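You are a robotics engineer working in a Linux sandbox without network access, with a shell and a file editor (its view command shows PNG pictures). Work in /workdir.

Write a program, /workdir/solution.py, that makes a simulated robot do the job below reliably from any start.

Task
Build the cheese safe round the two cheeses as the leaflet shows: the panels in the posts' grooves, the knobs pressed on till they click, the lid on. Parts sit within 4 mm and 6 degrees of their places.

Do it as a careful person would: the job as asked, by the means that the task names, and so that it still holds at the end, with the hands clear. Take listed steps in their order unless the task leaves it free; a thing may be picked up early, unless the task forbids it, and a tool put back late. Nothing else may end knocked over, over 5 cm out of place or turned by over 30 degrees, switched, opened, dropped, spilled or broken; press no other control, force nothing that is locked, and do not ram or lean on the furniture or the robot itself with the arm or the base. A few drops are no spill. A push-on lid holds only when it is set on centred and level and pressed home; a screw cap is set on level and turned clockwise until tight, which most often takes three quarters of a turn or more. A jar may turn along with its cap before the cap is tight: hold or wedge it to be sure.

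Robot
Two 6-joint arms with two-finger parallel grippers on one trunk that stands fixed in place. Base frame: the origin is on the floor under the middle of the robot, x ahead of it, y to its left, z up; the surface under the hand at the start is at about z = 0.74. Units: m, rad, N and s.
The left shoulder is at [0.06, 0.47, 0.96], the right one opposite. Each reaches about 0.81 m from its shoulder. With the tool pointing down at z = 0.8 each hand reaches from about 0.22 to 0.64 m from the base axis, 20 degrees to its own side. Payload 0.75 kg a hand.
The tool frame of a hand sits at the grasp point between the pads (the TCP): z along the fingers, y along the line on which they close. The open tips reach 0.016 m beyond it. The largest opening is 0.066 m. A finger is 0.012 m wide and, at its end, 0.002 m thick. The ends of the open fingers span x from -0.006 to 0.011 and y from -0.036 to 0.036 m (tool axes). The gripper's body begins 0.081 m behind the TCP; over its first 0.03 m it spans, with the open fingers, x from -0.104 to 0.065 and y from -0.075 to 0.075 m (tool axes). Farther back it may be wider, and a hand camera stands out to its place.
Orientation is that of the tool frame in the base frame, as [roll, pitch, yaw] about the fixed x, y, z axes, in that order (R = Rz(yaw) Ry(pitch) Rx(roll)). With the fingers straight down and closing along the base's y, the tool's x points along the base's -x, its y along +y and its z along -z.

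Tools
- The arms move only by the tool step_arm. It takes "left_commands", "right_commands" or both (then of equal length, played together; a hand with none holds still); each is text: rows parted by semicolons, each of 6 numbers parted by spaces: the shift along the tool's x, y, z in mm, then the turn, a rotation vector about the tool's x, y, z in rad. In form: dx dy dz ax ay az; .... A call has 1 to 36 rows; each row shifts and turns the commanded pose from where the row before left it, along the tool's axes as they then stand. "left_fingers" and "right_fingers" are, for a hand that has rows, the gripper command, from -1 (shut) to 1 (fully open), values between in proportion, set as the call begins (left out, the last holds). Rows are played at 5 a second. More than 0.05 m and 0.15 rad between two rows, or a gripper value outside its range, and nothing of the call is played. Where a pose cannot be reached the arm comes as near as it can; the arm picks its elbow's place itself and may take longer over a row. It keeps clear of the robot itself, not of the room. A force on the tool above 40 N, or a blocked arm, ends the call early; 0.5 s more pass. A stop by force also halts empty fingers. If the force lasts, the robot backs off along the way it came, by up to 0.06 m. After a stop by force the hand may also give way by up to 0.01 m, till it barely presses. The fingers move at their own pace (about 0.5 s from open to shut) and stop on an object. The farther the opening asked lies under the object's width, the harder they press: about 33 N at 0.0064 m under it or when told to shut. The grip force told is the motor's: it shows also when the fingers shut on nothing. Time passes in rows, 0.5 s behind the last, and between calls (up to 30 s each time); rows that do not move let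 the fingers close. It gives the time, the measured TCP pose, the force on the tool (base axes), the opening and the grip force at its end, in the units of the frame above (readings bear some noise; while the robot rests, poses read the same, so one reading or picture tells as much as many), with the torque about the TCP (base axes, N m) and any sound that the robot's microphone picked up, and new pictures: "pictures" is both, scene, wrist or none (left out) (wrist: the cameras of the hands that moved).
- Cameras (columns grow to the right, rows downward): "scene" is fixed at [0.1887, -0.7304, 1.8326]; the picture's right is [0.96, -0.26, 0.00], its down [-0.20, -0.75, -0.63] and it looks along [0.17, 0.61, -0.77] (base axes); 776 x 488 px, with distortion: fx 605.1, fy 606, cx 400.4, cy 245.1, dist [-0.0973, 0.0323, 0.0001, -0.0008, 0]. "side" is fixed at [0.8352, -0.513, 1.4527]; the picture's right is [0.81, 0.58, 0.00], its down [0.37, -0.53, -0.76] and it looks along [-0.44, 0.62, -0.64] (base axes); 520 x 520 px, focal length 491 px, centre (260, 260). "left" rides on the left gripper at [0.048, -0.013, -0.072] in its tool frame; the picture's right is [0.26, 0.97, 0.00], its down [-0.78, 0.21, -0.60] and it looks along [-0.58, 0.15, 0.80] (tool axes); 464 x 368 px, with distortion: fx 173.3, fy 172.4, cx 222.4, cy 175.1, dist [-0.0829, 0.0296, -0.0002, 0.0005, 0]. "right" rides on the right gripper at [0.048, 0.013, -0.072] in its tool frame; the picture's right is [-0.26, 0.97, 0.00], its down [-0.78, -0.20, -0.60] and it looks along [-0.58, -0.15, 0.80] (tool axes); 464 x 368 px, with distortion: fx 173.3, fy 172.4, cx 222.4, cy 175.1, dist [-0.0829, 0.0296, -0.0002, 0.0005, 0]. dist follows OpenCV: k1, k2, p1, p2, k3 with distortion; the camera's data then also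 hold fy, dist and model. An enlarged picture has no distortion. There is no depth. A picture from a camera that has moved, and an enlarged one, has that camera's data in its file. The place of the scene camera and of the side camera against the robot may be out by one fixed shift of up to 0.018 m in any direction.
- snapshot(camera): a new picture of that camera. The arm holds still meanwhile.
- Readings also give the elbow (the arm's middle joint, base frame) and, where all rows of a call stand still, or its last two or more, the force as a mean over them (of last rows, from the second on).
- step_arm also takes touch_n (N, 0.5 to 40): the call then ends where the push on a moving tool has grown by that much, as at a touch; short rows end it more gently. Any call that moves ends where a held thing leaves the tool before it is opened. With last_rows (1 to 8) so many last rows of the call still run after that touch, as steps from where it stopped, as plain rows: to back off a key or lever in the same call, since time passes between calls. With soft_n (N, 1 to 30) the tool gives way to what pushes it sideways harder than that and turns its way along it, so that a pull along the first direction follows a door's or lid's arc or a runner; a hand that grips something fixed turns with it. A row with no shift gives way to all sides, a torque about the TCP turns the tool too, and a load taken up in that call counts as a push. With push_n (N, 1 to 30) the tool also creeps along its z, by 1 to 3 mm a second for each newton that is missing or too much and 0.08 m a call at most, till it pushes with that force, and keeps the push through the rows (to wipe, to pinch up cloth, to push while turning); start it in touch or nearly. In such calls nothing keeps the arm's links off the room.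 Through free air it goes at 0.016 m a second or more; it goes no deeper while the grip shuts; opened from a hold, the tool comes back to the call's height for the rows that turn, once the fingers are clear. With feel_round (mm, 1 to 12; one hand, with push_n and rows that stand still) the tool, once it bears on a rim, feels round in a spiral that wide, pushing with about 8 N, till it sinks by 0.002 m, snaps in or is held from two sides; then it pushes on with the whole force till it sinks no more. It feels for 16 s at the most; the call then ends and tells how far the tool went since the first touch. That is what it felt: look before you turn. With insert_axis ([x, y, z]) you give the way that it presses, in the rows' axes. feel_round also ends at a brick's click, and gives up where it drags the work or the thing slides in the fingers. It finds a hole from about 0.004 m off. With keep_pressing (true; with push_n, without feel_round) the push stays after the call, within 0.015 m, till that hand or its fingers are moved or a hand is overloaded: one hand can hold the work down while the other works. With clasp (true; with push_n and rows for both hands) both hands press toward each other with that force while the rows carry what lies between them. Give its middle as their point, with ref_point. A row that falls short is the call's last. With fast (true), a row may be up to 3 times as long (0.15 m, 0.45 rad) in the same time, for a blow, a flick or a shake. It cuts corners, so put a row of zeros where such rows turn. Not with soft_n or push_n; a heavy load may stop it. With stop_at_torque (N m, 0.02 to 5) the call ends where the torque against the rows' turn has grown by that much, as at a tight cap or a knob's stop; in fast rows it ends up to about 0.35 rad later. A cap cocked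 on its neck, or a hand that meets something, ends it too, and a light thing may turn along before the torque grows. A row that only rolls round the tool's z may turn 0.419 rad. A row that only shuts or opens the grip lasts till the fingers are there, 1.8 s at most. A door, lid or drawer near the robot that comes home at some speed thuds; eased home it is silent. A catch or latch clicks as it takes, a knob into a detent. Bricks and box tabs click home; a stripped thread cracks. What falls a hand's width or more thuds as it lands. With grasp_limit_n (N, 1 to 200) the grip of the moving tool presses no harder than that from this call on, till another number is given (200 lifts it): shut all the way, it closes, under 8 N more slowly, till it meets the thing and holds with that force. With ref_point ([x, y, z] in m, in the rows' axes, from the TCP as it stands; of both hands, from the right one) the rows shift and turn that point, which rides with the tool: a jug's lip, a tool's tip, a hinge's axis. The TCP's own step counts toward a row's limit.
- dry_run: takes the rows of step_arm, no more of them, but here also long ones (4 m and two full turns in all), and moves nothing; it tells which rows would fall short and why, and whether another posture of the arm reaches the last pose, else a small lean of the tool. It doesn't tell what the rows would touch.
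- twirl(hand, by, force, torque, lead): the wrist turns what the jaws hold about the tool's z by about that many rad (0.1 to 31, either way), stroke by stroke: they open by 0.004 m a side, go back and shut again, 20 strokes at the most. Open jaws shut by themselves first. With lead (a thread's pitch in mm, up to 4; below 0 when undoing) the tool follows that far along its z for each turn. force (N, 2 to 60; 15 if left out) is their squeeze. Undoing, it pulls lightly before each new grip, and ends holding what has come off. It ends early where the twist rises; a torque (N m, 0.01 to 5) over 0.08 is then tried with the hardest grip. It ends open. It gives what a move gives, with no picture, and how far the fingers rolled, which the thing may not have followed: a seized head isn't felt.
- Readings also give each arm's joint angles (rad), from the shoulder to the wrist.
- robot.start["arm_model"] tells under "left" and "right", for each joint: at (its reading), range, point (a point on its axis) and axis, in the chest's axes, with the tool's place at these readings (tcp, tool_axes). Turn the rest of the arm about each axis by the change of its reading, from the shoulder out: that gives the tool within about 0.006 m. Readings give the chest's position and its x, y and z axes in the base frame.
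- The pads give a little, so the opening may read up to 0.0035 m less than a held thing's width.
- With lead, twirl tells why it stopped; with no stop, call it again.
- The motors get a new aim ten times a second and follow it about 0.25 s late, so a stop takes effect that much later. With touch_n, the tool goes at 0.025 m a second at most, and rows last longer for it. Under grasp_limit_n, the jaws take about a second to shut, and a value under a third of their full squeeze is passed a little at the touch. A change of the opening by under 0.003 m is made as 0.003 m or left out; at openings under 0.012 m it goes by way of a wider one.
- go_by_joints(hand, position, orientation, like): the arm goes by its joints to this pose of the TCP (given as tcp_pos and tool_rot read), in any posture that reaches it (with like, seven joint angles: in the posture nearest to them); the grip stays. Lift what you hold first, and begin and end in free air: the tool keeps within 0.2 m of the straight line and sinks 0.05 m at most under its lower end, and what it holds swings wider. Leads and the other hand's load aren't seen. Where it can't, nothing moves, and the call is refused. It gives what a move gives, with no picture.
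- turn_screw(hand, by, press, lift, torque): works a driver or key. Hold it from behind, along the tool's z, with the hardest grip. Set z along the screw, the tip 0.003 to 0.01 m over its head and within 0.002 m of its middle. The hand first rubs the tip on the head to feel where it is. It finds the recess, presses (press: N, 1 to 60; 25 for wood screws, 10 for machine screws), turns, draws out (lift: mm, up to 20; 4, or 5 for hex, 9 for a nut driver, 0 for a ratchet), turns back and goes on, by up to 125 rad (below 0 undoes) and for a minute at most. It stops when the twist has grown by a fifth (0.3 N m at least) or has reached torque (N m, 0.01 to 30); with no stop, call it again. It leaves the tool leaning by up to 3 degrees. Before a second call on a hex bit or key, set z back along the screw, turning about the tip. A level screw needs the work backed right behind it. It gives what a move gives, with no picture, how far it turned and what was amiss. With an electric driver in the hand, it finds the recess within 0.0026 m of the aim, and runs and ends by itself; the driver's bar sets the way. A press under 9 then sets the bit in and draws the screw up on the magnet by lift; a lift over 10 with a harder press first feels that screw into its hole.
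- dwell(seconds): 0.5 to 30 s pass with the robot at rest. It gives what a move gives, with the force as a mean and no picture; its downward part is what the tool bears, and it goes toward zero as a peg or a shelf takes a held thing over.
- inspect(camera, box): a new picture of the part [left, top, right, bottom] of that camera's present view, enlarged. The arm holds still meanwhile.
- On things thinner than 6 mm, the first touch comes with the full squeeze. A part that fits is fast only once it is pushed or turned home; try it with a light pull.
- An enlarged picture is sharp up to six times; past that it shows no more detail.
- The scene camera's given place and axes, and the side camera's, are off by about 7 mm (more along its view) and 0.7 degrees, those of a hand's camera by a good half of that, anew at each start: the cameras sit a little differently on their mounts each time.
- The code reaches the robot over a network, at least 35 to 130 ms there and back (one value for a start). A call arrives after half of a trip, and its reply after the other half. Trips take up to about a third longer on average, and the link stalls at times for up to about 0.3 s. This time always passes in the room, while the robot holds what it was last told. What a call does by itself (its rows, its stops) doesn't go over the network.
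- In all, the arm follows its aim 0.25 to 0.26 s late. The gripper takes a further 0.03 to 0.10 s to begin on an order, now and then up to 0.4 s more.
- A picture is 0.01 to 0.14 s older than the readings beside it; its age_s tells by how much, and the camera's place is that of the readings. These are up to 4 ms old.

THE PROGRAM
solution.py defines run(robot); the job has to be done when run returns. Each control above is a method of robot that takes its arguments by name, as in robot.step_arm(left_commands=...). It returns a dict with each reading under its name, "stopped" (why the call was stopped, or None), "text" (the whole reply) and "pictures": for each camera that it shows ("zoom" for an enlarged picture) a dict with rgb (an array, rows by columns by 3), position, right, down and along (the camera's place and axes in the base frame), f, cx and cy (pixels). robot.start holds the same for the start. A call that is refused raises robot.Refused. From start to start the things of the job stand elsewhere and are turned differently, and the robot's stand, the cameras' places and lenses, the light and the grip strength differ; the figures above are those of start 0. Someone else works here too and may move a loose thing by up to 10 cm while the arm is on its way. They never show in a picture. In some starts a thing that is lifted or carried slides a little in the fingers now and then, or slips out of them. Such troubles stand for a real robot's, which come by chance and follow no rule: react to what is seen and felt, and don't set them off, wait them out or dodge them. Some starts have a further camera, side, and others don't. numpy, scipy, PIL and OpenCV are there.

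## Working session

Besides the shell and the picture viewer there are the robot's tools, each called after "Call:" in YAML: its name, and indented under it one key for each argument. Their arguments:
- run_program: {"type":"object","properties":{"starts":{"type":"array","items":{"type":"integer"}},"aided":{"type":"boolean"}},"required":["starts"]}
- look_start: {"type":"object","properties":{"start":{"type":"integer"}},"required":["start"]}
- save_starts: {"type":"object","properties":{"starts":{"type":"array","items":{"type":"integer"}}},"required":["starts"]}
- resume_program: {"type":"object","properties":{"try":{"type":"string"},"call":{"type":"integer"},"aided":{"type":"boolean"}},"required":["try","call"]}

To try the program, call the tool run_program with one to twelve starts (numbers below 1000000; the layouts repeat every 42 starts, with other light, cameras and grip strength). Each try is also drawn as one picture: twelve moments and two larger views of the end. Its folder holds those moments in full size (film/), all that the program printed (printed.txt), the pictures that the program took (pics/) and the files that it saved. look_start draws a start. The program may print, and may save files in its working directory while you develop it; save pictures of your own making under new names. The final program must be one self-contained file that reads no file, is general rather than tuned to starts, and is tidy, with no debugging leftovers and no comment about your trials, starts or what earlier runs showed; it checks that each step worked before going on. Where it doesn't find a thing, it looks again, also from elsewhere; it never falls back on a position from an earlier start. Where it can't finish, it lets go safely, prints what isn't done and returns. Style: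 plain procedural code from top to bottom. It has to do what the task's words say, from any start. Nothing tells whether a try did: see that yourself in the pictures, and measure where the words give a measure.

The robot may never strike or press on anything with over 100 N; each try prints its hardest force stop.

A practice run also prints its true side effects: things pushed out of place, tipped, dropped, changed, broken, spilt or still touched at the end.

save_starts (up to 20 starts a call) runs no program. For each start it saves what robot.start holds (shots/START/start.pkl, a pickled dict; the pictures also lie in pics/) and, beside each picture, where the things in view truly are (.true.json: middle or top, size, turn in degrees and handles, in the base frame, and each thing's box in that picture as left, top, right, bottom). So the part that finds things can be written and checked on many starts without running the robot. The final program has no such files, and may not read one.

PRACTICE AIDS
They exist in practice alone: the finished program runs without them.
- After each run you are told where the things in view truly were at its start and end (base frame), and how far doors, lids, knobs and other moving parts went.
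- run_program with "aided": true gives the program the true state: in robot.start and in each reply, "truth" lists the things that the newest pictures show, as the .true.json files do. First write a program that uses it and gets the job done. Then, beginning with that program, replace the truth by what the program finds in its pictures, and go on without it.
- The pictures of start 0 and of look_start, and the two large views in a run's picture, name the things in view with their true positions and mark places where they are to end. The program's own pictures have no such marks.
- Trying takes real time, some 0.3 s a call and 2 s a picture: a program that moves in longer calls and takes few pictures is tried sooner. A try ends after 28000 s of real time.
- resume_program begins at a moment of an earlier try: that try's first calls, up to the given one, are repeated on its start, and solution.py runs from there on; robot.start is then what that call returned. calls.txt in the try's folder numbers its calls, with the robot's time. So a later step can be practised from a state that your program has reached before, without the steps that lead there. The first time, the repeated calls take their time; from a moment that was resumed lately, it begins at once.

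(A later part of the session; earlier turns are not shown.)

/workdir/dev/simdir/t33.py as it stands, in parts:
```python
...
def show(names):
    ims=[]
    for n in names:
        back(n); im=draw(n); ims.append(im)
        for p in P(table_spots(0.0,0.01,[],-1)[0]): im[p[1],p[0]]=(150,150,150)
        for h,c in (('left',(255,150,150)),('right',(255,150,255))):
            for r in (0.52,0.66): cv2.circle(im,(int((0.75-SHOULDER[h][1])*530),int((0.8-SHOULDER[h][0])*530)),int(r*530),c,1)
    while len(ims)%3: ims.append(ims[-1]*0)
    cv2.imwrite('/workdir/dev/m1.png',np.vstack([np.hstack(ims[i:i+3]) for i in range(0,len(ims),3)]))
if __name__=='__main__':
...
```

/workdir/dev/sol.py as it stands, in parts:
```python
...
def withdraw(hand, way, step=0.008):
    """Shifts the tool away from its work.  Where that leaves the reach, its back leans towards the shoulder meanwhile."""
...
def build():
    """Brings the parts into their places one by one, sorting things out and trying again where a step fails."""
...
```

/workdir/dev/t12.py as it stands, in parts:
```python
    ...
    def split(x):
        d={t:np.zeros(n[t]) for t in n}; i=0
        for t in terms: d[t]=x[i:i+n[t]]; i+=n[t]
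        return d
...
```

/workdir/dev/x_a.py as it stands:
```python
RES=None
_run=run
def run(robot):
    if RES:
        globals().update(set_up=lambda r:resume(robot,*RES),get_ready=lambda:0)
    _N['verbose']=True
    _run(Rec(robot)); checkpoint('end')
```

Call:
run_program:
  starts: [128,139,164,155,49,56,81,101,112,117]
  aided: true

```text
start 128: the program ran to its end; ended at 839 s after 603 calls; force stops 0; side effects: safe post2 on the floor; picture: runs/028_start128/film.png
truly, at the start (base frame, m): cheese safe base middle [0.494, 0.146, 0.754], turned -80.0 degrees; grooved corner post middle [0.332, 0.519, 0.823], turned -84.0 degrees; grooved corner post middle [0.338, 0.463, 0.823], turned -174.0 degrees; grooved corner post middle [0.344, 0.407, 0.823], turned -174.0 degrees; grooved corner post middle [0.35, 0.352, 0.823], turned 6.0 degrees; gauze panel middle [0.332, -0.078, 0.802], turned -90.0 degrees; gauze panel middle [0.374, -0.078, 0.802], turned -90.0 degrees; gauze panel middle [0.416, -0.078, 0.802], turned -90.0 degrees; gauze panel middle [0.458, -0.078, 0.802], turned -90.0 degrees; small clay saucer middle [0.377, 0.639, 0.75], turned -161.0 degrees; small hard cheese middle [0.425, -0.257, 0.762], turned -100.0 degrees; small clay saucer middle [0.502, 0.639, 0.75], turned -176.0 degrees; small hard cheese middle [0.501, -0.3, 0.762], turned -16.0 degrees; top frame middle [0.562, 0.388, 0.746], turned 4.0 degrees; green safe lid middle [0.586, -0.077, 0.758], turned -7.0 degrees; red corner knob middle [0.338, 0.164, 0.751], turned -149.0 degrees
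truly, at the end (base frame, m): cheese safe base middle [0.5, 0.352, 0.754], turned -80.0 degrees; grooved corner post middle [0.332, 0.519, 0.823], turned -84.0 degrees; grooved corner post middle [0.338, 0.463, 0.823], turned -174.0 degrees; grooved corner post middle [0.35, 0.352, 0.823], turned 6.0 degrees; gauze panel middle [0.332, -0.078, 0.802], turned -90.0 degrees; gauze panel middle [0.374, -0.078, 0.802], turned -90.0 degrees; gauze panel middle [0.416, -0.078, 0.802], turned -90.0 degrees; gauze panel middle [0.458, -0.078, 0.802], turned -90.0 degrees; small clay saucer middle [0.465, 0.377, 0.76], turned 99.0 degrees; small hard cheese middle [0.466, 0.378, 0.777], turned -98.0 degrees; small clay saucer middle [0.534, 0.326, 0.76], turned 140.0 degrees; small hard cheese middle [0.535, 0.327, 0.777], turned 6.0 degrees; top frame middle [0.465, 0.609, 0.746], turned 10.0 degrees; green safe lid middle [0.586, -0.077, 0.758], turned -7.0 degrees; red corner knob middle [0.45, 0.151, 0.751], turned -147.0 degrees; red corner knob middle [0.643, 0.195, 0.751], turned -60.0 degrees
Giving up: the fallen post cannot be taken.
Not done: 4 of 4 posts not in place; 4 of 4 panels not in place; 1 of 1 frames not in place; 4 of 4 knobs not in place; 1 of 1 lids not in place.

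start 139: the program ran to its end; ended at 1052 s after 692 calls; force stops 0; side effects: safe post2 on the floor; picture: runs/028_start139/film.png
truly, at the start (base frame, m): cheese safe base middle [0.487, 0.106, 0.754], turned -90.0 degrees; grooved corner post middle [0.368, 0.444, 0.823], turned -95.0 degrees; grooved corner post middle [0.363, 0.388, 0.823], turned 175.0 degrees; grooved corner post middle [0.358, 0.332, 0.823], turned 175.0 degrees; grooved corner post middle [0.353, 0.276, 0.823], turned -5.0 degrees; gauze panel middle [0.329, -0.119, 0.802], turned -91.0 degrees; gauze panel middle [0.371, -0.12, 0.802], turned -91.0 degrees; gauze panel middle [0.413, -0.121, 0.802], turned -91.0 degrees; gauze panel middle [0.455, -0.121, 0.802], turned -91.0 degrees; small clay saucer middle [0.444, 0.622, 0.75], turned 122.0 degrees; small hard cheese middle [0.51, -0.298, 0.762], turned -170.0 degrees; small clay saucer middle [0.65, 0.547, 0.75], turned 91.0 degrees; small hard cheese middle [0.426, -0.393, 0.762], turned 124.0 degrees; top frame middle [0.537, 0.338, 0.746], turned -91.0 degrees; green safe lid middle [0.586, -0.146, 0.758], turned -87.0 degrees; red corner knob middle [0.353, 0.134, 0.751], turned 127.0 degrees
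truly, at the end (base frame, m): cheese safe base middle [0.503, 0.353, 0.754], turned -95.0 degrees; grooved corner post middle [0.367, 0.444, 0.823], turned -95.0 degrees; grooved corner post middle [0.362, 0.388, 0.823], turned 175.0 degrees; grooved corner post middle [0.352, 0.277, 0.823], turned -5.0 degrees; gauze panel middle [0.329, -0.119, 0.802], turned -91.0 degrees; gauze panel middle [0.371, -0.12, 0.802], turned -91.0 degrees; gauze panel middle [0.413, -0.121, 0.802], turned -91.0 degrees; gauze panel middle [0.455, -0.121, 0.802], turned -91.0 degrees; small clay saucer middle [0.53, 0.32, 0.76], turned 84.0 degrees; small hard cheese middle [0.531, 0.319, 0.777], turned -71.0 degrees; small clay saucer middle [0.474, 0.387, 0.76], turned 137.0 degrees; small hard cheese middle [0.476, 0.387, 0.777], turned -132.0 degrees; top frame middle [0.46, 0.584, 0.746], turned -95.0 degrees; green safe lid middle [0.586, -0.146, 0.758], turned -87.0 degrees; red corner knob middle [0.353, 0.134, 0.751], turned 127.0 degrees; red corner knob middle [0.29, 0.295, 0.751], turned -122.0 degrees
Giving up: the fallen post cannot be taken.
Not done: 4 of 4 posts not in place; 4 of 4 panels not in place; 1 of 1 frames not in place; 4 of 4 knobs not in place; 1 of 1 lids not in place.

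start 164: the program ran to its end; ended at 931 s after 697 calls; force stops 0; side effects: none; picture: runs/028_start164/film.png
truly, at the start (base frame, m): cheese safe base middle [0.505, 0.118, 0.754], turned -93.0 degrees; grooved corner post middle [0.341, 0.474, 0.823], turned -85.0 degrees; grooved corner post middle [0.346, 0.418, 0.823], turned -175.0 degrees; grooved corner post middle [0.35, 0.362, 0.823], turned -175.0 degrees; grooved corner post middle [0.355, 0.306, 0.823], turned 5.0 degrees; gauze panel middle [0.331, -0.133, 0.802], turned -91.0 degrees; gauze panel middle [0.373, -0.133, 0.802], turned -91.0 degrees; gauze panel middle [0.415, -0.134, 0.802], turned -91.0 degrees; gauze panel middle [0.457, -0.135, 0.802], turned -91.0 degrees; small clay saucer middle [0.395, 0.621, 0.75], turned 102.0 degrees; small hard cheese middle [0.323, -0.328, 0.762], turned -175.0 degrees; small clay saucer middle [0.499, 0.57, 0.75], turned 18.0 degrees; small hard cheese middle [0.548, -0.291, 0.762], turned -104.0 degrees; top frame middle [0.516, 0.346, 0.746], turned -94.0 degrees; green safe lid middle [0.611, -0.137, 0.758], turned -92.0 degrees; red corner knob middle [0.346, 0.225, 0.751], turned 118.0 degrees
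truly, at the end (base frame, m): cheese safe base middle [0.5, 0.326, 0.754], turned -86.0 degrees; grooved corner post middle [0.341, 0.474, 0.823], turned -86.0 degrees; grooved corner post middle [0.345, 0.419, 0.823], turned -176.0 degrees; grooved corner post middle [0.409, 0.404, 0.829], turned -85.0 degrees; grooved corner post middle [0.384, 0.255, 0.773], turned -176.0 degrees; gauze panel middle [0.331, -0.133, 0.802], turned -91.0 degrees; gauze panel middle [0.373, -0.133, 0.802], turned -91.0 degrees; gauze panel middle [0.415, -0.134, 0.802], turned -91.0 degrees; gauze panel middle [0.457, -0.135, 0.802], turned -91.0 degrees; small clay saucer middle [0.468, 0.354, 0.76], turned 58.0 degrees; small hard cheese middle [0.468, 0.353, 0.777], turned -60.0 degrees; small clay saucer middle [0.532, 0.296, 0.76], turned -47.0 degrees; small hard cheese middle [0.534, 0.297, 0.777], turned -69.0 degrees; top frame middle [0.485, 0.553, 0.746], turned -85.0 degrees; green safe lid middle [0.611, -0.137, 0.758], turned -92.0 degrees; red corner knob middle [0.346, 0.224, 0.751], turned 118.0 degrees
Giving up: the fallen post cannot be taken.
Not done: 3 of 4 posts not in place; 4 of 4 panels not in place; 1 of 1 frames not in place; 4 of 4 knobs not in place; 1 of 1 lids not in place.

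start 155: the program ran to its end; ended at 962 s after 712 calls; force stops 0; side effects: safe post2 on the floor; picture: runs/028_start155/film.png
truly, at the start (base frame, m): cheese safe base middle [0.538, 0.048, 0.754], turned -93.0 degrees; grooved corner post middle [0.378, 0.363, 0.823], turned -96.0 degrees; grooved corner post middle [0.373, 0.308, 0.823], turned 174.0 degrees; grooved corner post middle [0.367, 0.252, 0.823], turned 174.0 degrees; grooved corner post middle [0.362, 0.196, 0.823], turned -6.0 degrees; gauze panel middle [0.315, -0.232, 0.802], turned -81.0 degrees; gauze panel middle [0.357, -0.226, 0.802], turned -81.0 degrees; gauze panel middle [0.398, -0.22, 0.802], turned -81.0 degrees; gauze panel middle [0.44, -0.214, 0.802], turned -81.0 degrees; small clay saucer middle [0.443, 0.504, 0.75], turned -102.0 degrees; small hard cheese middle [0.323, -0.438, 0.762], turned -97.0 degrees; small clay saucer middle [0.561, 0.473, 0.75], turned 91.0 degrees; small hard cheese middle [0.449, -0.402, 0.762], turned 148.0 degrees; top frame middle [0.574, 0.294, 0.746], turned -90.0 degrees; green safe lid middle [0.574, -0.189, 0.758], turned -173.0 degrees; red corner knob middle [0.32, 0.105, 0.751], turned 85.0 degrees
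truly, at the end (base frame, m): cheese safe base middle [0.508, 0.267, 0.754], turned -95.0 degrees; grooved corner post middle [0.378, 0.363, 0.823], turned -96.0 degrees; grooved corner post middle [0.373, 0.308, 0.823], turned 174.0 degrees; grooved corner post middle [0.362, 0.196, 0.823], turned -6.0 degrees; gauze panel middle [0.315, -0.232, 0.802], turned -81.0 degrees; gauze panel middle [0.357, -0.226, 0.802], turned -81.0 degrees; gauze panel middle [0.398, -0.22, 0.802], turned -81.0 degrees; gauze panel middle [0.44, -0.214, 0.802], turned -81.0 degrees; small clay saucer middle [0.479, 0.299, 0.76], turned 168.0 degrees; small hard cheese middle [0.534, 0.233, 0.777], turned -13.0 degrees; small clay saucer middle [0.534, 0.232, 0.76], turned -5.0 degrees; small hard cheese middle [0.479, 0.299, 0.777], turned -105.0 degrees; top frame middle [0.439, 0.515, 0.746], turned -93.0 degrees; green safe lid middle [0.574, -0.189, 0.758], turned -173.0 degrees; red corner knob middle [0.32, 0.105, 0.751], turned 85.0 degrees; red corner knob middle [0.423, 0.075, 0.751], turned -3.0 degrees
Giving up: the fallen post cannot be taken.
Not done: 4 of 4 posts not in place; 4 of 4 panels not in place; 1 of 1 frames not in place; 4 of 4 knobs not in place; 1 of 1 lids not in place.

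start 49: the program ran to its end; ended at 1139 s after 904 calls; force stops 0; side effects: none; picture: runs/028_start49/film.png
truly, at the start (base frame, m): cheese safe base middle [0.494, 0.181, 0.754], turned -98.0 degrees; grooved corner post middle [0.367, 0.541, 0.823], turned -84.0 degrees; grooved corner post middle [0.373, 0.486, 0.823], turned -174.0 degrees; grooved corner post middle [0.379, 0.43, 0.823], turned -174.0 degrees; grooved corner post middle [0.385, 0.375, 0.823], turned 6.0 degrees; gauze panel middle [0.321, -0.038, 0.802], turned -92.0 degrees; gauze panel middle [0.363, -0.04, 0.802], turned -92.0 degrees; gauze panel middle [0.405, -0.041, 0.802], turned -92.0 degrees; gauze panel middle [0.447, -0.043, 0.802], turned -92.0 degrees; small clay saucer middle [0.354, 0.659, 0.75], turned 4.0 degrees; small hard cheese middle [0.621, -0.156, 0.762], turned 55.0 degrees; small clay saucer middle [0.47, 0.688, 0.75], turned 135.0 degrees; small hard cheese middle [0.466, -0.315, 0.762], turned -65.0 degrees; top frame middle [0.538, 0.459, 0.746], turned -92.0 degrees; green safe lid middle [0.58, -0.028, 0.758], turned -90.0 degrees; red corner knob middle [0.297, 0.221, 0.751], turned -92.0 degrees
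truly, at the end (base frame, m): cheese safe base middle [0.531, 0.363, 0.754], turned -84.0 degrees; grooved corner post middle [0.607, 0.456, 0.829], turned -174.0 degrees; grooved corner post middle [0.625, 0.287, 0.829], turned 96.0 degrees; grooved corner post middle [0.437, 0.438, 0.829], turned -84.0 degrees; grooved corner post middle [0.455, 0.269, 0.829], turned 6.0 degrees; gauze panel middle [0.336, -0.023, 0.816], turned -94.0 degrees; gauze panel middle [0.357, -0.039, 0.803], turned -93.0 degrees; gauze panel middle [0.398, -0.041, 0.802], turned -93.0 degrees; gauze panel middle [0.44, -0.043, 0.802], turned -93.0 degrees; small clay saucer middle [0.497, 0.39, 0.76], turned -75.0 degrees; small hard cheese middle [0.565, 0.336, 0.777], turned 52.0 degrees; small clay saucer middle [0.563, 0.335, 0.76], turned 94.0 degrees; small hard cheese middle [0.498, 0.391, 0.777], turned -47.0 degrees; top frame middle [0.513, 0.605, 0.746], turned -84.0 degrees; green safe lid middle [0.58, -0.028, 0.758], turned -90.0 degrees; red corner knob middle [0.431, 0.134, 0.751], turned -91.0 degrees
Giving up: the fallen panel cannot be taken.
Not done: 4 of 4 panels not in place; 1 of 1 frames not in place; 4 of 4 knobs not in place; 1 of 1 lids not in place.

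start 56: the program ran to its end; ended at 1110 s after 828 calls; force stops 0; side effects: none; picture: runs/028_start56/film.png
truly, at the start (base frame, m): cheese safe base middle [0.498, 0.003, 0.754], turned -91.0 degrees; grooved corner post middle [0.334, 0.363, 0.823], turned -92.0 degrees; grooved corner post middle [0.332, 0.307, 0.823], turned 178.0 degrees; grooved corner post middle [0.33, 0.251, 0.823], turned 178.0 degrees; grooved corner post middle [0.328, 0.196, 0.823], turned -2.0 degrees; gauze panel middle [0.324, -0.222, 0.802], turned -94.0 degrees; gauze panel middle [0.366, -0.225, 0.802], turned -94.0 degrees; gauze panel middle [0.408, -0.228, 0.802], turned -94.0 degrees; gauze panel middle [0.45, -0.231, 0.802], turned -94.0 degrees; small clay saucer middle [0.424, 0.543, 0.75], turned 3.0 degrees; small hard cheese middle [0.604, -0.446, 0.762], turned -116.0 degrees; small clay saucer middle [0.537, 0.461, 0.75], turned 119.0 degrees; small hard cheese middle [0.405, -0.406, 0.762], turned 40.0 degrees; top frame middle [0.545, 0.246, 0.746], turned 5.0 degrees; green safe lid middle [0.587, -0.252, 0.758], turned -112.0 degrees; red corner knob middle [0.35, 0.049, 0.751], turned 99.0 degrees
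truly, at the end (base frame, m): cheese safe base middle [0.478, 0.292, 0.754], turned -91.0 degrees; grooved corner post middle [0.561, 0.205, 0.829], turned 89.0 degrees; grooved corner post middle [0.564, 0.375, 0.829], turned 179.0 degrees; grooved corner post middle [0.395, 0.378, 0.829], turned -91.0 degrees; grooved corner post middle [0.391, 0.209, 0.829], turned -2.0 degrees; gauze panel middle [0.324, -0.222, 0.802], turned -94.0 degrees; gauze panel middle [0.366, -0.225, 0.802], turned -94.0 degrees; gauze panel middle [0.408, -0.228, 0.802], turned -94.0 degrees; gauze panel middle [0.495, -0.205, 0.764], turned -91.0 degrees; small clay saucer middle [0.447, 0.322, 0.76], turned -68.0 degrees; small hard cheese middle [0.447, 0.322, 0.777], turned -46.0 degrees; small clay saucer middle [0.507, 0.26, 0.76], turned 129.0 degrees; small hard cheese middle [0.508, 0.26, 0.777], turned 134.0 degrees; top frame middle [0.427, 0.522, 0.746], turned -1.0 degrees; green safe lid middle [0.587, -0.252, 0.758], turned -112.0 degrees; red corner knob middle [0.435, 0.512, 0.751], turned 160.0 degrees
Giving up: the fallen panel cannot be taken.
Not done: 4 of 4 panels not in place; 1 of 1 frames not in place; 4 of 4 knobs not in place; 1 of 1 lids not in place.

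start 81: the program ran to its end; ended at 1318 s after 904 calls; force stops 0; side effects: none; picture: runs/028_start81/film.png
truly, at the start (base frame, m): cheese safe base middle [0.477, 0.168, 0.754], turned -94.0 degrees; grooved corner post middle [0.359, 0.497, 0.823], turned -90.0 degrees; grooved corner post middle [0.359, 0.441, 0.823], turned -180.0 degrees; grooved corner post middle [0.36, 0.385, 0.823], turned -180.0 degrees; grooved corner post middle [0.361, 0.33, 0.823], turned 0.0 degrees; gauze panel middle [0.33, -0.058, 0.802], turned -92.0 degrees; gauze panel middle [0.372, -0.059, 0.802], turned -92.0 degrees; gauze panel middle [0.414, -0.061, 0.802], turned -92.0 degrees; gauze panel middle [0.456, -0.062, 0.802], turned -92.0 degrees; small clay saucer middle [0.429, 0.61, 0.75], turned 174.0 degrees; small hard cheese middle [0.451, -0.295, 0.762], turned 167.0 degrees; small clay saucer middle [0.667, 0.581, 0.75], turned 133.0 degrees; small hard cheese middle [0.608, -0.237, 0.762], turned 40.0 degrees; top frame middle [0.53, 0.39, 0.746], turned -90.0 degrees; green safe lid middle [0.618, -0.034, 0.758], turned -90.0 degrees; red corner knob middle [0.295, 0.358, 0.751], turned -59.0 degrees
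truly, at the end (base frame, m): cheese safe base middle [0.502, 0.349, 0.754], turned -90.0 degrees; grooved corner post middle [0.587, 0.434, 0.829], turned 180.0 degrees; grooved corner post middle [0.587, 0.264, 0.829], turned 90.0 degrees; grooved corner post middle [0.417, 0.435, 0.829], turned -90.0 degrees; grooved corner post middle [0.417, 0.265, 0.829], turned 0.0 degrees; gauze panel middle [0.502, 0.435, 0.825], turned 0.0 degrees; gauze panel middle [0.384, -0.048, 0.815], turned -95.0 degrees; gauze panel middle [0.406, -0.061, 0.802], turned -94.0 degrees; gauze panel middle [0.44, -0.063, 0.802], turned -94.0 degrees; small clay saucer middle [0.531, 0.318, 0.76], turned 119.0 degrees; small hard cheese middle [0.474, 0.381, 0.777], turned 177.0 degrees; small clay saucer middle [0.47, 0.381, 0.76], turned -175.0 degrees; small hard cheese middle [0.533, 0.317, 0.777], turned 90.0 degrees; top frame middle [0.504, 0.582, 0.746], turned -90.0 degrees; green safe lid middle [0.618, -0.034, 0.758], turned -90.0 degrees; red corner knob middle [0.295, 0.358, 0.751], turned -59.0 degrees
Giving up: the fallen panel cannot be taken.
Not done: 3 of 4 panels not in place; 1 of 1 frames not in place; 4 of 4 knobs not in place; 1 of 1 lids not in place.

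start 101: the program ran to its end; ended at 1049 s after 689 calls; force stops 0; side effects: none; picture: runs/028_start101/film.png
truly, at the start (base frame, m): cheese safe base middle [0.567, 0.141, 0.754], turned -87.0 degrees; grooved corner post middle [0.395, 0.469, 0.823], turned -90.0 degrees; grooved corner post middle [0.395, 0.413, 0.823], turned 180.0 degrees; grooved corner post middle [0.395, 0.357, 0.823], turned 180.0 degrees; grooved corner post middle [0.395, 0.301, 0.823], turned 0.0 degrees; gauze panel middle [0.383, -0.076, 0.802], turned -89.0 degrees; gauze panel middle [0.425, -0.075, 0.802], turned -89.0 degrees; gauze panel middle [0.467, -0.075, 0.802], turned -89.0 degrees; gauze panel middle [0.509, -0.074, 0.802], turned -89.0 degrees; small clay saucer middle [0.408, 0.604, 0.75], turned -166.0 degrees; small hard cheese middle [0.43, -0.318, 0.762], turned -2.0 degrees; small clay saucer middle [0.641, 0.653, 0.75], turned -26.0 degrees; small hard cheese middle [0.579, -0.038, 0.762], turned -2.0 degrees; top frame middle [0.596, 0.379, 0.746], turned -86.0 degrees; green safe lid middle [0.647, -0.193, 0.758], turned -73.0 degrees; red corner knob middle [0.461, 0.384, 0.751], turned -16.0 degrees
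truly, at the end (base frame, m): cheese safe base middle [0.557, 0.411, 0.754], turned -71.0 degrees; grooved corner post middle [0.395, 0.469, 0.823], turned -90.0 degrees; grooved corner post middle [0.395, 0.413, 0.823], turned 180.0 degrees; grooved corner post middle [0.395, 0.357, 0.823], turned 180.0 degrees; grooved corner post middle [0.395, 0.301, 0.823], turned 0.0 degrees; gauze panel middle [0.383, -0.076, 0.802], turned -89.0 degrees; gauze panel middle [0.425, -0.075, 0.802], turned -89.0 degrees; gauze panel middle [0.467, -0.075, 0.802], turned -89.0 degrees; gauze panel middle [0.509, -0.074, 0.802], turned -89.0 degrees; small clay saucer middle [0.596, 0.393, 0.76], turned -137.0 degrees; small hard cheese middle [0.598, 0.392, 0.777], turned 9.0 degrees; small clay saucer middle [0.519, 0.43, 0.76], turned 3.0 degrees; small hard cheese middle [0.579, -0.038, 0.762], turned -2.0 degrees; top frame middle [0.5, 0.632, 0.746], turned -70.0 degrees; green safe lid middle [0.647, -0.193, 0.758], turned -73.0 degrees; red corner knob middle [0.352, 0.23, 0.751], turned -117.0 degrees
Giving up: the fallen knob cannot be taken.
Not done: 1 of 2 cheeses not in place; 4 of 4 posts not in place; 4 of 4 panels not in place; 1 of 1 frames not in place; 4 of 4 knobs not in place; 1 of 1 lids not in place.

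start 112: the program ran to its end; ended at 1659 s after 1223 calls; force stops 0; side effects: none; picture: runs/028_start112/film.png
truly, at the start (base frame, m): cheese safe base middle [0.482, 0.043, 0.754], turned -94.0 degrees; grooved corner post middle [0.34, 0.361, 0.823], turned -88.0 degrees; grooved corner post middle [0.343, 0.305, 0.823], turned -178.0 degrees; grooved corner post middle [0.345, 0.249, 0.823], turned -178.0 degrees; grooved corner post middle [0.347, 0.193, 0.823], turned 2.0 degrees; gauze panel middle [0.339, -0.217, 0.802], turned -91.0 degrees; gauze panel middle [0.381, -0.217, 0.802], turned -91.0 degrees; gauze panel middle [0.423, -0.218, 0.802], turned -91.0 degrees; gauze panel middle [0.465, -0.218, 0.802], turned -91.0 degrees; small clay saucer middle [0.324, 0.454, 0.75], turned -120.0 degrees; small hard cheese middle [0.417, -0.425, 0.762], turned -176.0 degrees; small clay saucer middle [0.446, 0.483, 0.75], turned -55.0 degrees; small hard cheese middle [0.601, -0.369, 0.762], turned 49.0 degrees; top frame middle [0.537, 0.292, 0.746], turned -72.0 degrees; green safe lid middle [0.605, -0.191, 0.758], turned -4.0 degrees; red corner knob middle [0.313, 0.097, 0.751], turned -94.0 degrees
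truly, at the end (base frame, m): cheese safe base middle [0.491, 0.263, 0.754], turned -88.0 degrees; grooved corner post middle [0.572, 0.352, 0.829], turned -178.0 degrees; grooved corner post middle [0.58, 0.182, 0.829], turned 93.0 degrees; grooved corner post middle [0.403, 0.345, 0.829], turned -88.0 degrees; grooved corner post middle [0.41, 0.174, 0.829], turned 2.0 degrees; gauze panel middle [0.576, 0.267, 0.825], turned 92.0 degrees; gauze panel middle [0.406, 0.259, 0.825], turned -88.0 degrees; gauze panel middle [0.494, 0.178, 0.825], turned 2.0 degrees; gauze panel middle [0.487, 0.348, 0.825], turned 3.0 degrees; small clay saucer middle [0.459, 0.293, 0.76], turned 115.0 degrees; small hard cheese middle [0.523, 0.232, 0.777], turned -84.0 degrees; small clay saucer middle [0.524, 0.234, 0.76], turned -45.0 degrees; small hard cheese middle [0.46, 0.293, 0.777], turned 144.0 degrees; top frame middle [0.491, 0.263, 0.89], turned 2.0 degrees; green safe lid middle [0.605, -0.191, 0.758], turned -4.0 degrees; red corner knob middle [0.313, 0.097, 0.751], turned -94.0 degrees
Giving up: the fallen knob cannot be taken.
Not done: 4 of 4 knobs not in place; 1 of 1 lids not in place.

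start 117: the program ran to its end; ended at 730 s after 426 calls; force stops 0; side effects: none; picture: runs/028_start117/film.png
truly, at the start (base frame, m): cheese safe base middle [0.44, 0.1, 0.754], turned -90.0 degrees; grooved corner post middle [0.288, 0.384, 0.823], turned -88.0 degrees; grooved corner post middle [0.291, 0.328, 0.823], turned -178.0 degrees; grooved corner post middle [0.293, 0.272, 0.823], turned -178.0 degrees; grooved corner post middle [0.295, 0.216, 0.823], turned 2.0 degrees; gauze panel middle [0.282, -0.128, 0.802], turned -90.0 degrees; gauze panel middle [0.324, -0.128, 0.802], turned -90.0 degrees; gauze panel middle [0.366, -0.128, 0.802], turned -90.0 degrees; gauze panel middle [0.408, -0.128, 0.802], turned -90.0 degrees; small clay saucer middle [0.283, 0.501, 0.75], turned -87.0 degrees; small hard cheese middle [0.325, -0.308, 0.762], turned 99.0 degrees; small clay saucer middle [0.324, 0.614, 0.75], turned -93.0 degrees; small hard cheese middle [0.542, -0.187, 0.762], turned 32.0 degrees; top frame middle [0.502, 0.348, 0.746], turned -90.0 degrees; green safe lid middle [0.696, -0.191, 0.758], turned -4.0 degrees; red corner knob middle [0.313, 0.119, 0.751], turned 91.0 degrees
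truly, at the end (base frame, m): cheese safe base middle [0.451, 0.248, 0.754], turned -90.0 degrees; grooved corner post middle [0.288, 0.384, 0.823], turned -88.0 degrees; grooved corner post middle [0.291, 0.328, 0.823], turned -178.0 degrees; grooved corner post middle [0.293, 0.272, 0.823], turned -178.0 degrees; grooved corner post middle [0.295, 0.216, 0.823], turned 2.0 degrees; gauze panel middle [0.282, -0.128, 0.802], turned -90.0 degrees; gauze panel middle [0.324, -0.128, 0.802], turned -90.0 degrees; gauze panel middle [0.366, -0.128, 0.802], turned -90.0 degrees; gauze panel middle [0.408, -0.128, 0.802], turned -90.0 degrees; small clay saucer middle [0.421, 0.279, 0.76], turned -121.0 degrees; small hard cheese middle [0.325, -0.308, 0.762], turned 99.0 degrees; small clay saucer middle [0.481, 0.217, 0.76], turned -143.0 degrees; small hard cheese middle [0.542, -0.187, 0.762], turned 32.0 degrees; top frame middle [0.33, 0.54, 0.746], turned -3.0 degrees; green safe lid middle [0.696, -0.191, 0.758], turned -4.0 degrees; red corner knob middle [0.28, 0.165, 0.751], turned 92.0 degrees
Giving up: the fallen knob cannot be taken.
Not done: 2 of 2 cheeses not in place; 4 of 4 posts not in place; 4 of 4 panels not in place; 1 of 1 frames not in place; 4 of 4 knobs not in place; 1 of 1 lids not in place.
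```

```bash
cd /workdir
for r in runs/028_*; do echo == $r; grep -E "TESTDROP|FOUND|make_out" $r/log.txt | cut -c1-170; done
```

```text
== runs/028_start101
 248  411   TESTDROP frame [590.4 436.5 768.8]
 278  450   make_out True [590.7 437.  745.1] ([588.0, 428.0, 746.0], 0)
 278  450   FOUND frame [590.  437.  745.6] lean 0 askew False on None TRUE ([588.0, 428.0, 746.0], 0)
 336  536   TESTDROP knob [478.1 288.1 847.1]
 366  578   make_out True [478.3 287.1 752.1] ([461.0, 384.0, 751.0], 0)
 366  578   FOUND knob [478.3 287.6 749.4] lean 1 askew False on None TRUE ([461.0, 384.0, 751.0], 0)
 421  661   TESTDROP knob [472.2 393.2 793.8]
 451  702   make_out True [470.1 392.1 751.3] ([468.0, 384.0, 751.0], 0)
 451  702   FOUND knob [471.  392.  749.7] lean 0 askew False on None TRUE ([468.0, 384.0, 751.0], 0)
 634  976   TESTDROP knob [340.9  35.9 818.4]
 664 1025   make_out True [408.9  34.8 749. ] ([352.0, 230.0, 751.0], 0)
 664 1025   FOUND knob [408.3  36.4 750.7] lean 80 askew True on None TRUE ([352.0, 230.0, 751.0], 0)
== runs/028_start112
 247  412   TESTDROP frame [520.4 428.6 823.7]
 277  456   make_out True [520.  429.2 745.9] ([516.0, 418.0, 746.0], 0)
 277  456   FOUND frame [519.8 428.9 745.5] lean 0 askew False on None TRUE ([516.0, 418.0, 746.0], 0)
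1168 1593   TESTDROP knob [572.1 364.6 931.5]
1198 1641   make_out True [515.5 422.3 756.6] ([313.0, 97.0, 751.0], 0)
1198 1641   FOUND knob [514.5 423.6 751.9] lean 178 askew True on None TRUE ([313.0, 97.0, 751.0], 0)
== runs/028_start117
 242  421   TESTDROP frame [325.2 535.5 774.1]
 272  469   make_out True [324.4 535.8 745.8] ([330.0, 540.0, 746.0], 0)
 272  469   FOUND frame [323.5 535.5 746.7] lean 0 askew False on None TRUE ([330.0, 540.0, 746.0], 0)
 294  524   TESTDROP knob [467.  377.3 772.3]
 324  567   make_out True [467.1 378.  751.1] ([313.0, 119.0, 751.0], 0)
 324  567   FOUND knob [466.8 378.4 749.3] lean 2 askew False on None TRUE ([313.0, 119.0, 751.0], 0)
 391  673   TESTDROP knob [308.7  81.9 791.7]
 421  716   make_out True [349.8 126.1 751.5] ([280.0, 165.0, 751.0], 0)
 421  716   FOUND knob [349.5 124.6 750.5] lean 177 askew True on None TRUE ([280.0, 165.0, 751.0], 0)
== runs/028_start128
 545  772   TESTDROP post [382.7 429.  818.6]
 575  815   make_out True [400.2 350.2 792.7] ([350.0, 352.0, 823.0], 0)
 578  815   FOUND post [497.2 323.  788.3] lean 99 askew True on None TRUE ([350.0, 352.0, 823.0], 0)
== runs/028_start139
 546  779   TESTDROP post [322.8 338.6 882.1]
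 576  824   make_out False [432.1 311.  814.9] ([362.0, 388.0, 823.0], 0)
 587  848   make_out False [493.5 370.9 835.2] ([362.0, 388.0, 823.0], 0)
 598  875   make_out False [308.1 342.7 816.5] ([362.0, 388.0, 823.0], 0)
 627  944   make_out False [ 567.8 -678.5  771.4] ([362.0, 388.0, 823.0], 0)
 638  967   make_out False [ 452.7 -709.5  752.5] ([362.0, 388.0, 823.0], 0)
 663 1033   make_out True [737.4 145.3 817.9] ([352.0, 277.0, 823.0], 0)
 666 1033   FOUND post [860.8 256.4 966.2] lean 35 askew True on None TRUE ([352.0, 277.0, 823.0], 0)
== runs/028_start155
 632  850   TESTDROP post [340.2 257.7 933.1]
 662  889   make_out False [561.  286.4 791.7] ([373.0, 308.0, 823.0], 0)
 673  912   make_out False [514.3 276.7 819.7] ([373.0, 308.0, 823.0], 0)
 684  940   make_out True [325.3 262.1 816.6] ([373.0, 308.0, 823.0], 0)
 687  940   FOUND post [533.3 280.6 789.9] lean 80 askew True on None TRUE ([373.0, 308.0, 823.0], 0)
== runs/028_start164
 539  741   TESTDROP post [306.6 360.3 947.1]
 569  785   make_out True [304.4 362.4 813.9] ([308.0, 355.0, 818.0], 0)
 572  785   FOUND post [305.9 359.9 816.2] lean 0 askew True on None TRUE ([308.0, 355.0, 818.0], 0)
 639  865   TESTDROP post [432.2 269.2 819.9]
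 669  907   make_out True [389.6 265.6 781.8] ([384.0, 255.0, 773.0], 113)
 672  907   FOUND post [385.2 260.8 773.5] lean 113 askew True on None TRUE ([384.0, 255.0, 773.0], 113)
== runs/028_start49
 809 1012   TESTDROP panel [340.7 -11.8 792.1]
 841 1068   make_out True [367.6 -13.  813.9] ([344.0, -22.0, 817.0], 27)
 841 1068   FOUND panel [368.8 -12.2 816.3] lean 27 askew True on None TRUE ([344.0, -22.0, 817.0], 27)
== runs/028_start56
 772 1044   TESTDROP panel [ 445.1 -230.8  870.8]
 802 1090   make_out True [ 487.  -207.7  765.9] ([495.0, -205.0, 764.0], 98)
 802 1090   FOUND panel [ 487.2 -207.1  763.9] lean 82 askew True on None TRUE ([495.0, -205.0, 764.0], 98)
== runs/028_start81
 709 1027   TESTDROP panel [308.3  -8.2 825.2]
 737 1080   make_out True [306.8 -22.8 804.9] ([310.0, -21.0, 798.0], 0)
 737 1080   FOUND panel [307.7 -20.8 797.6] lean 0 askew False on None TRUE ([310.0, -21.0, 798.0], 0)
 815 1191   TESTDROP panel [363.8 -46.7 787.8]
 844 1242   make_out True [389.6 -49.4 821.7] ([395.0, -48.0, 817.0], 27)
 844 1242   FOUND panel [392.5 -48.2 816.8] lean 27 askew True on None TRUE ([395.0, -48.0, 817.0], 27)
```

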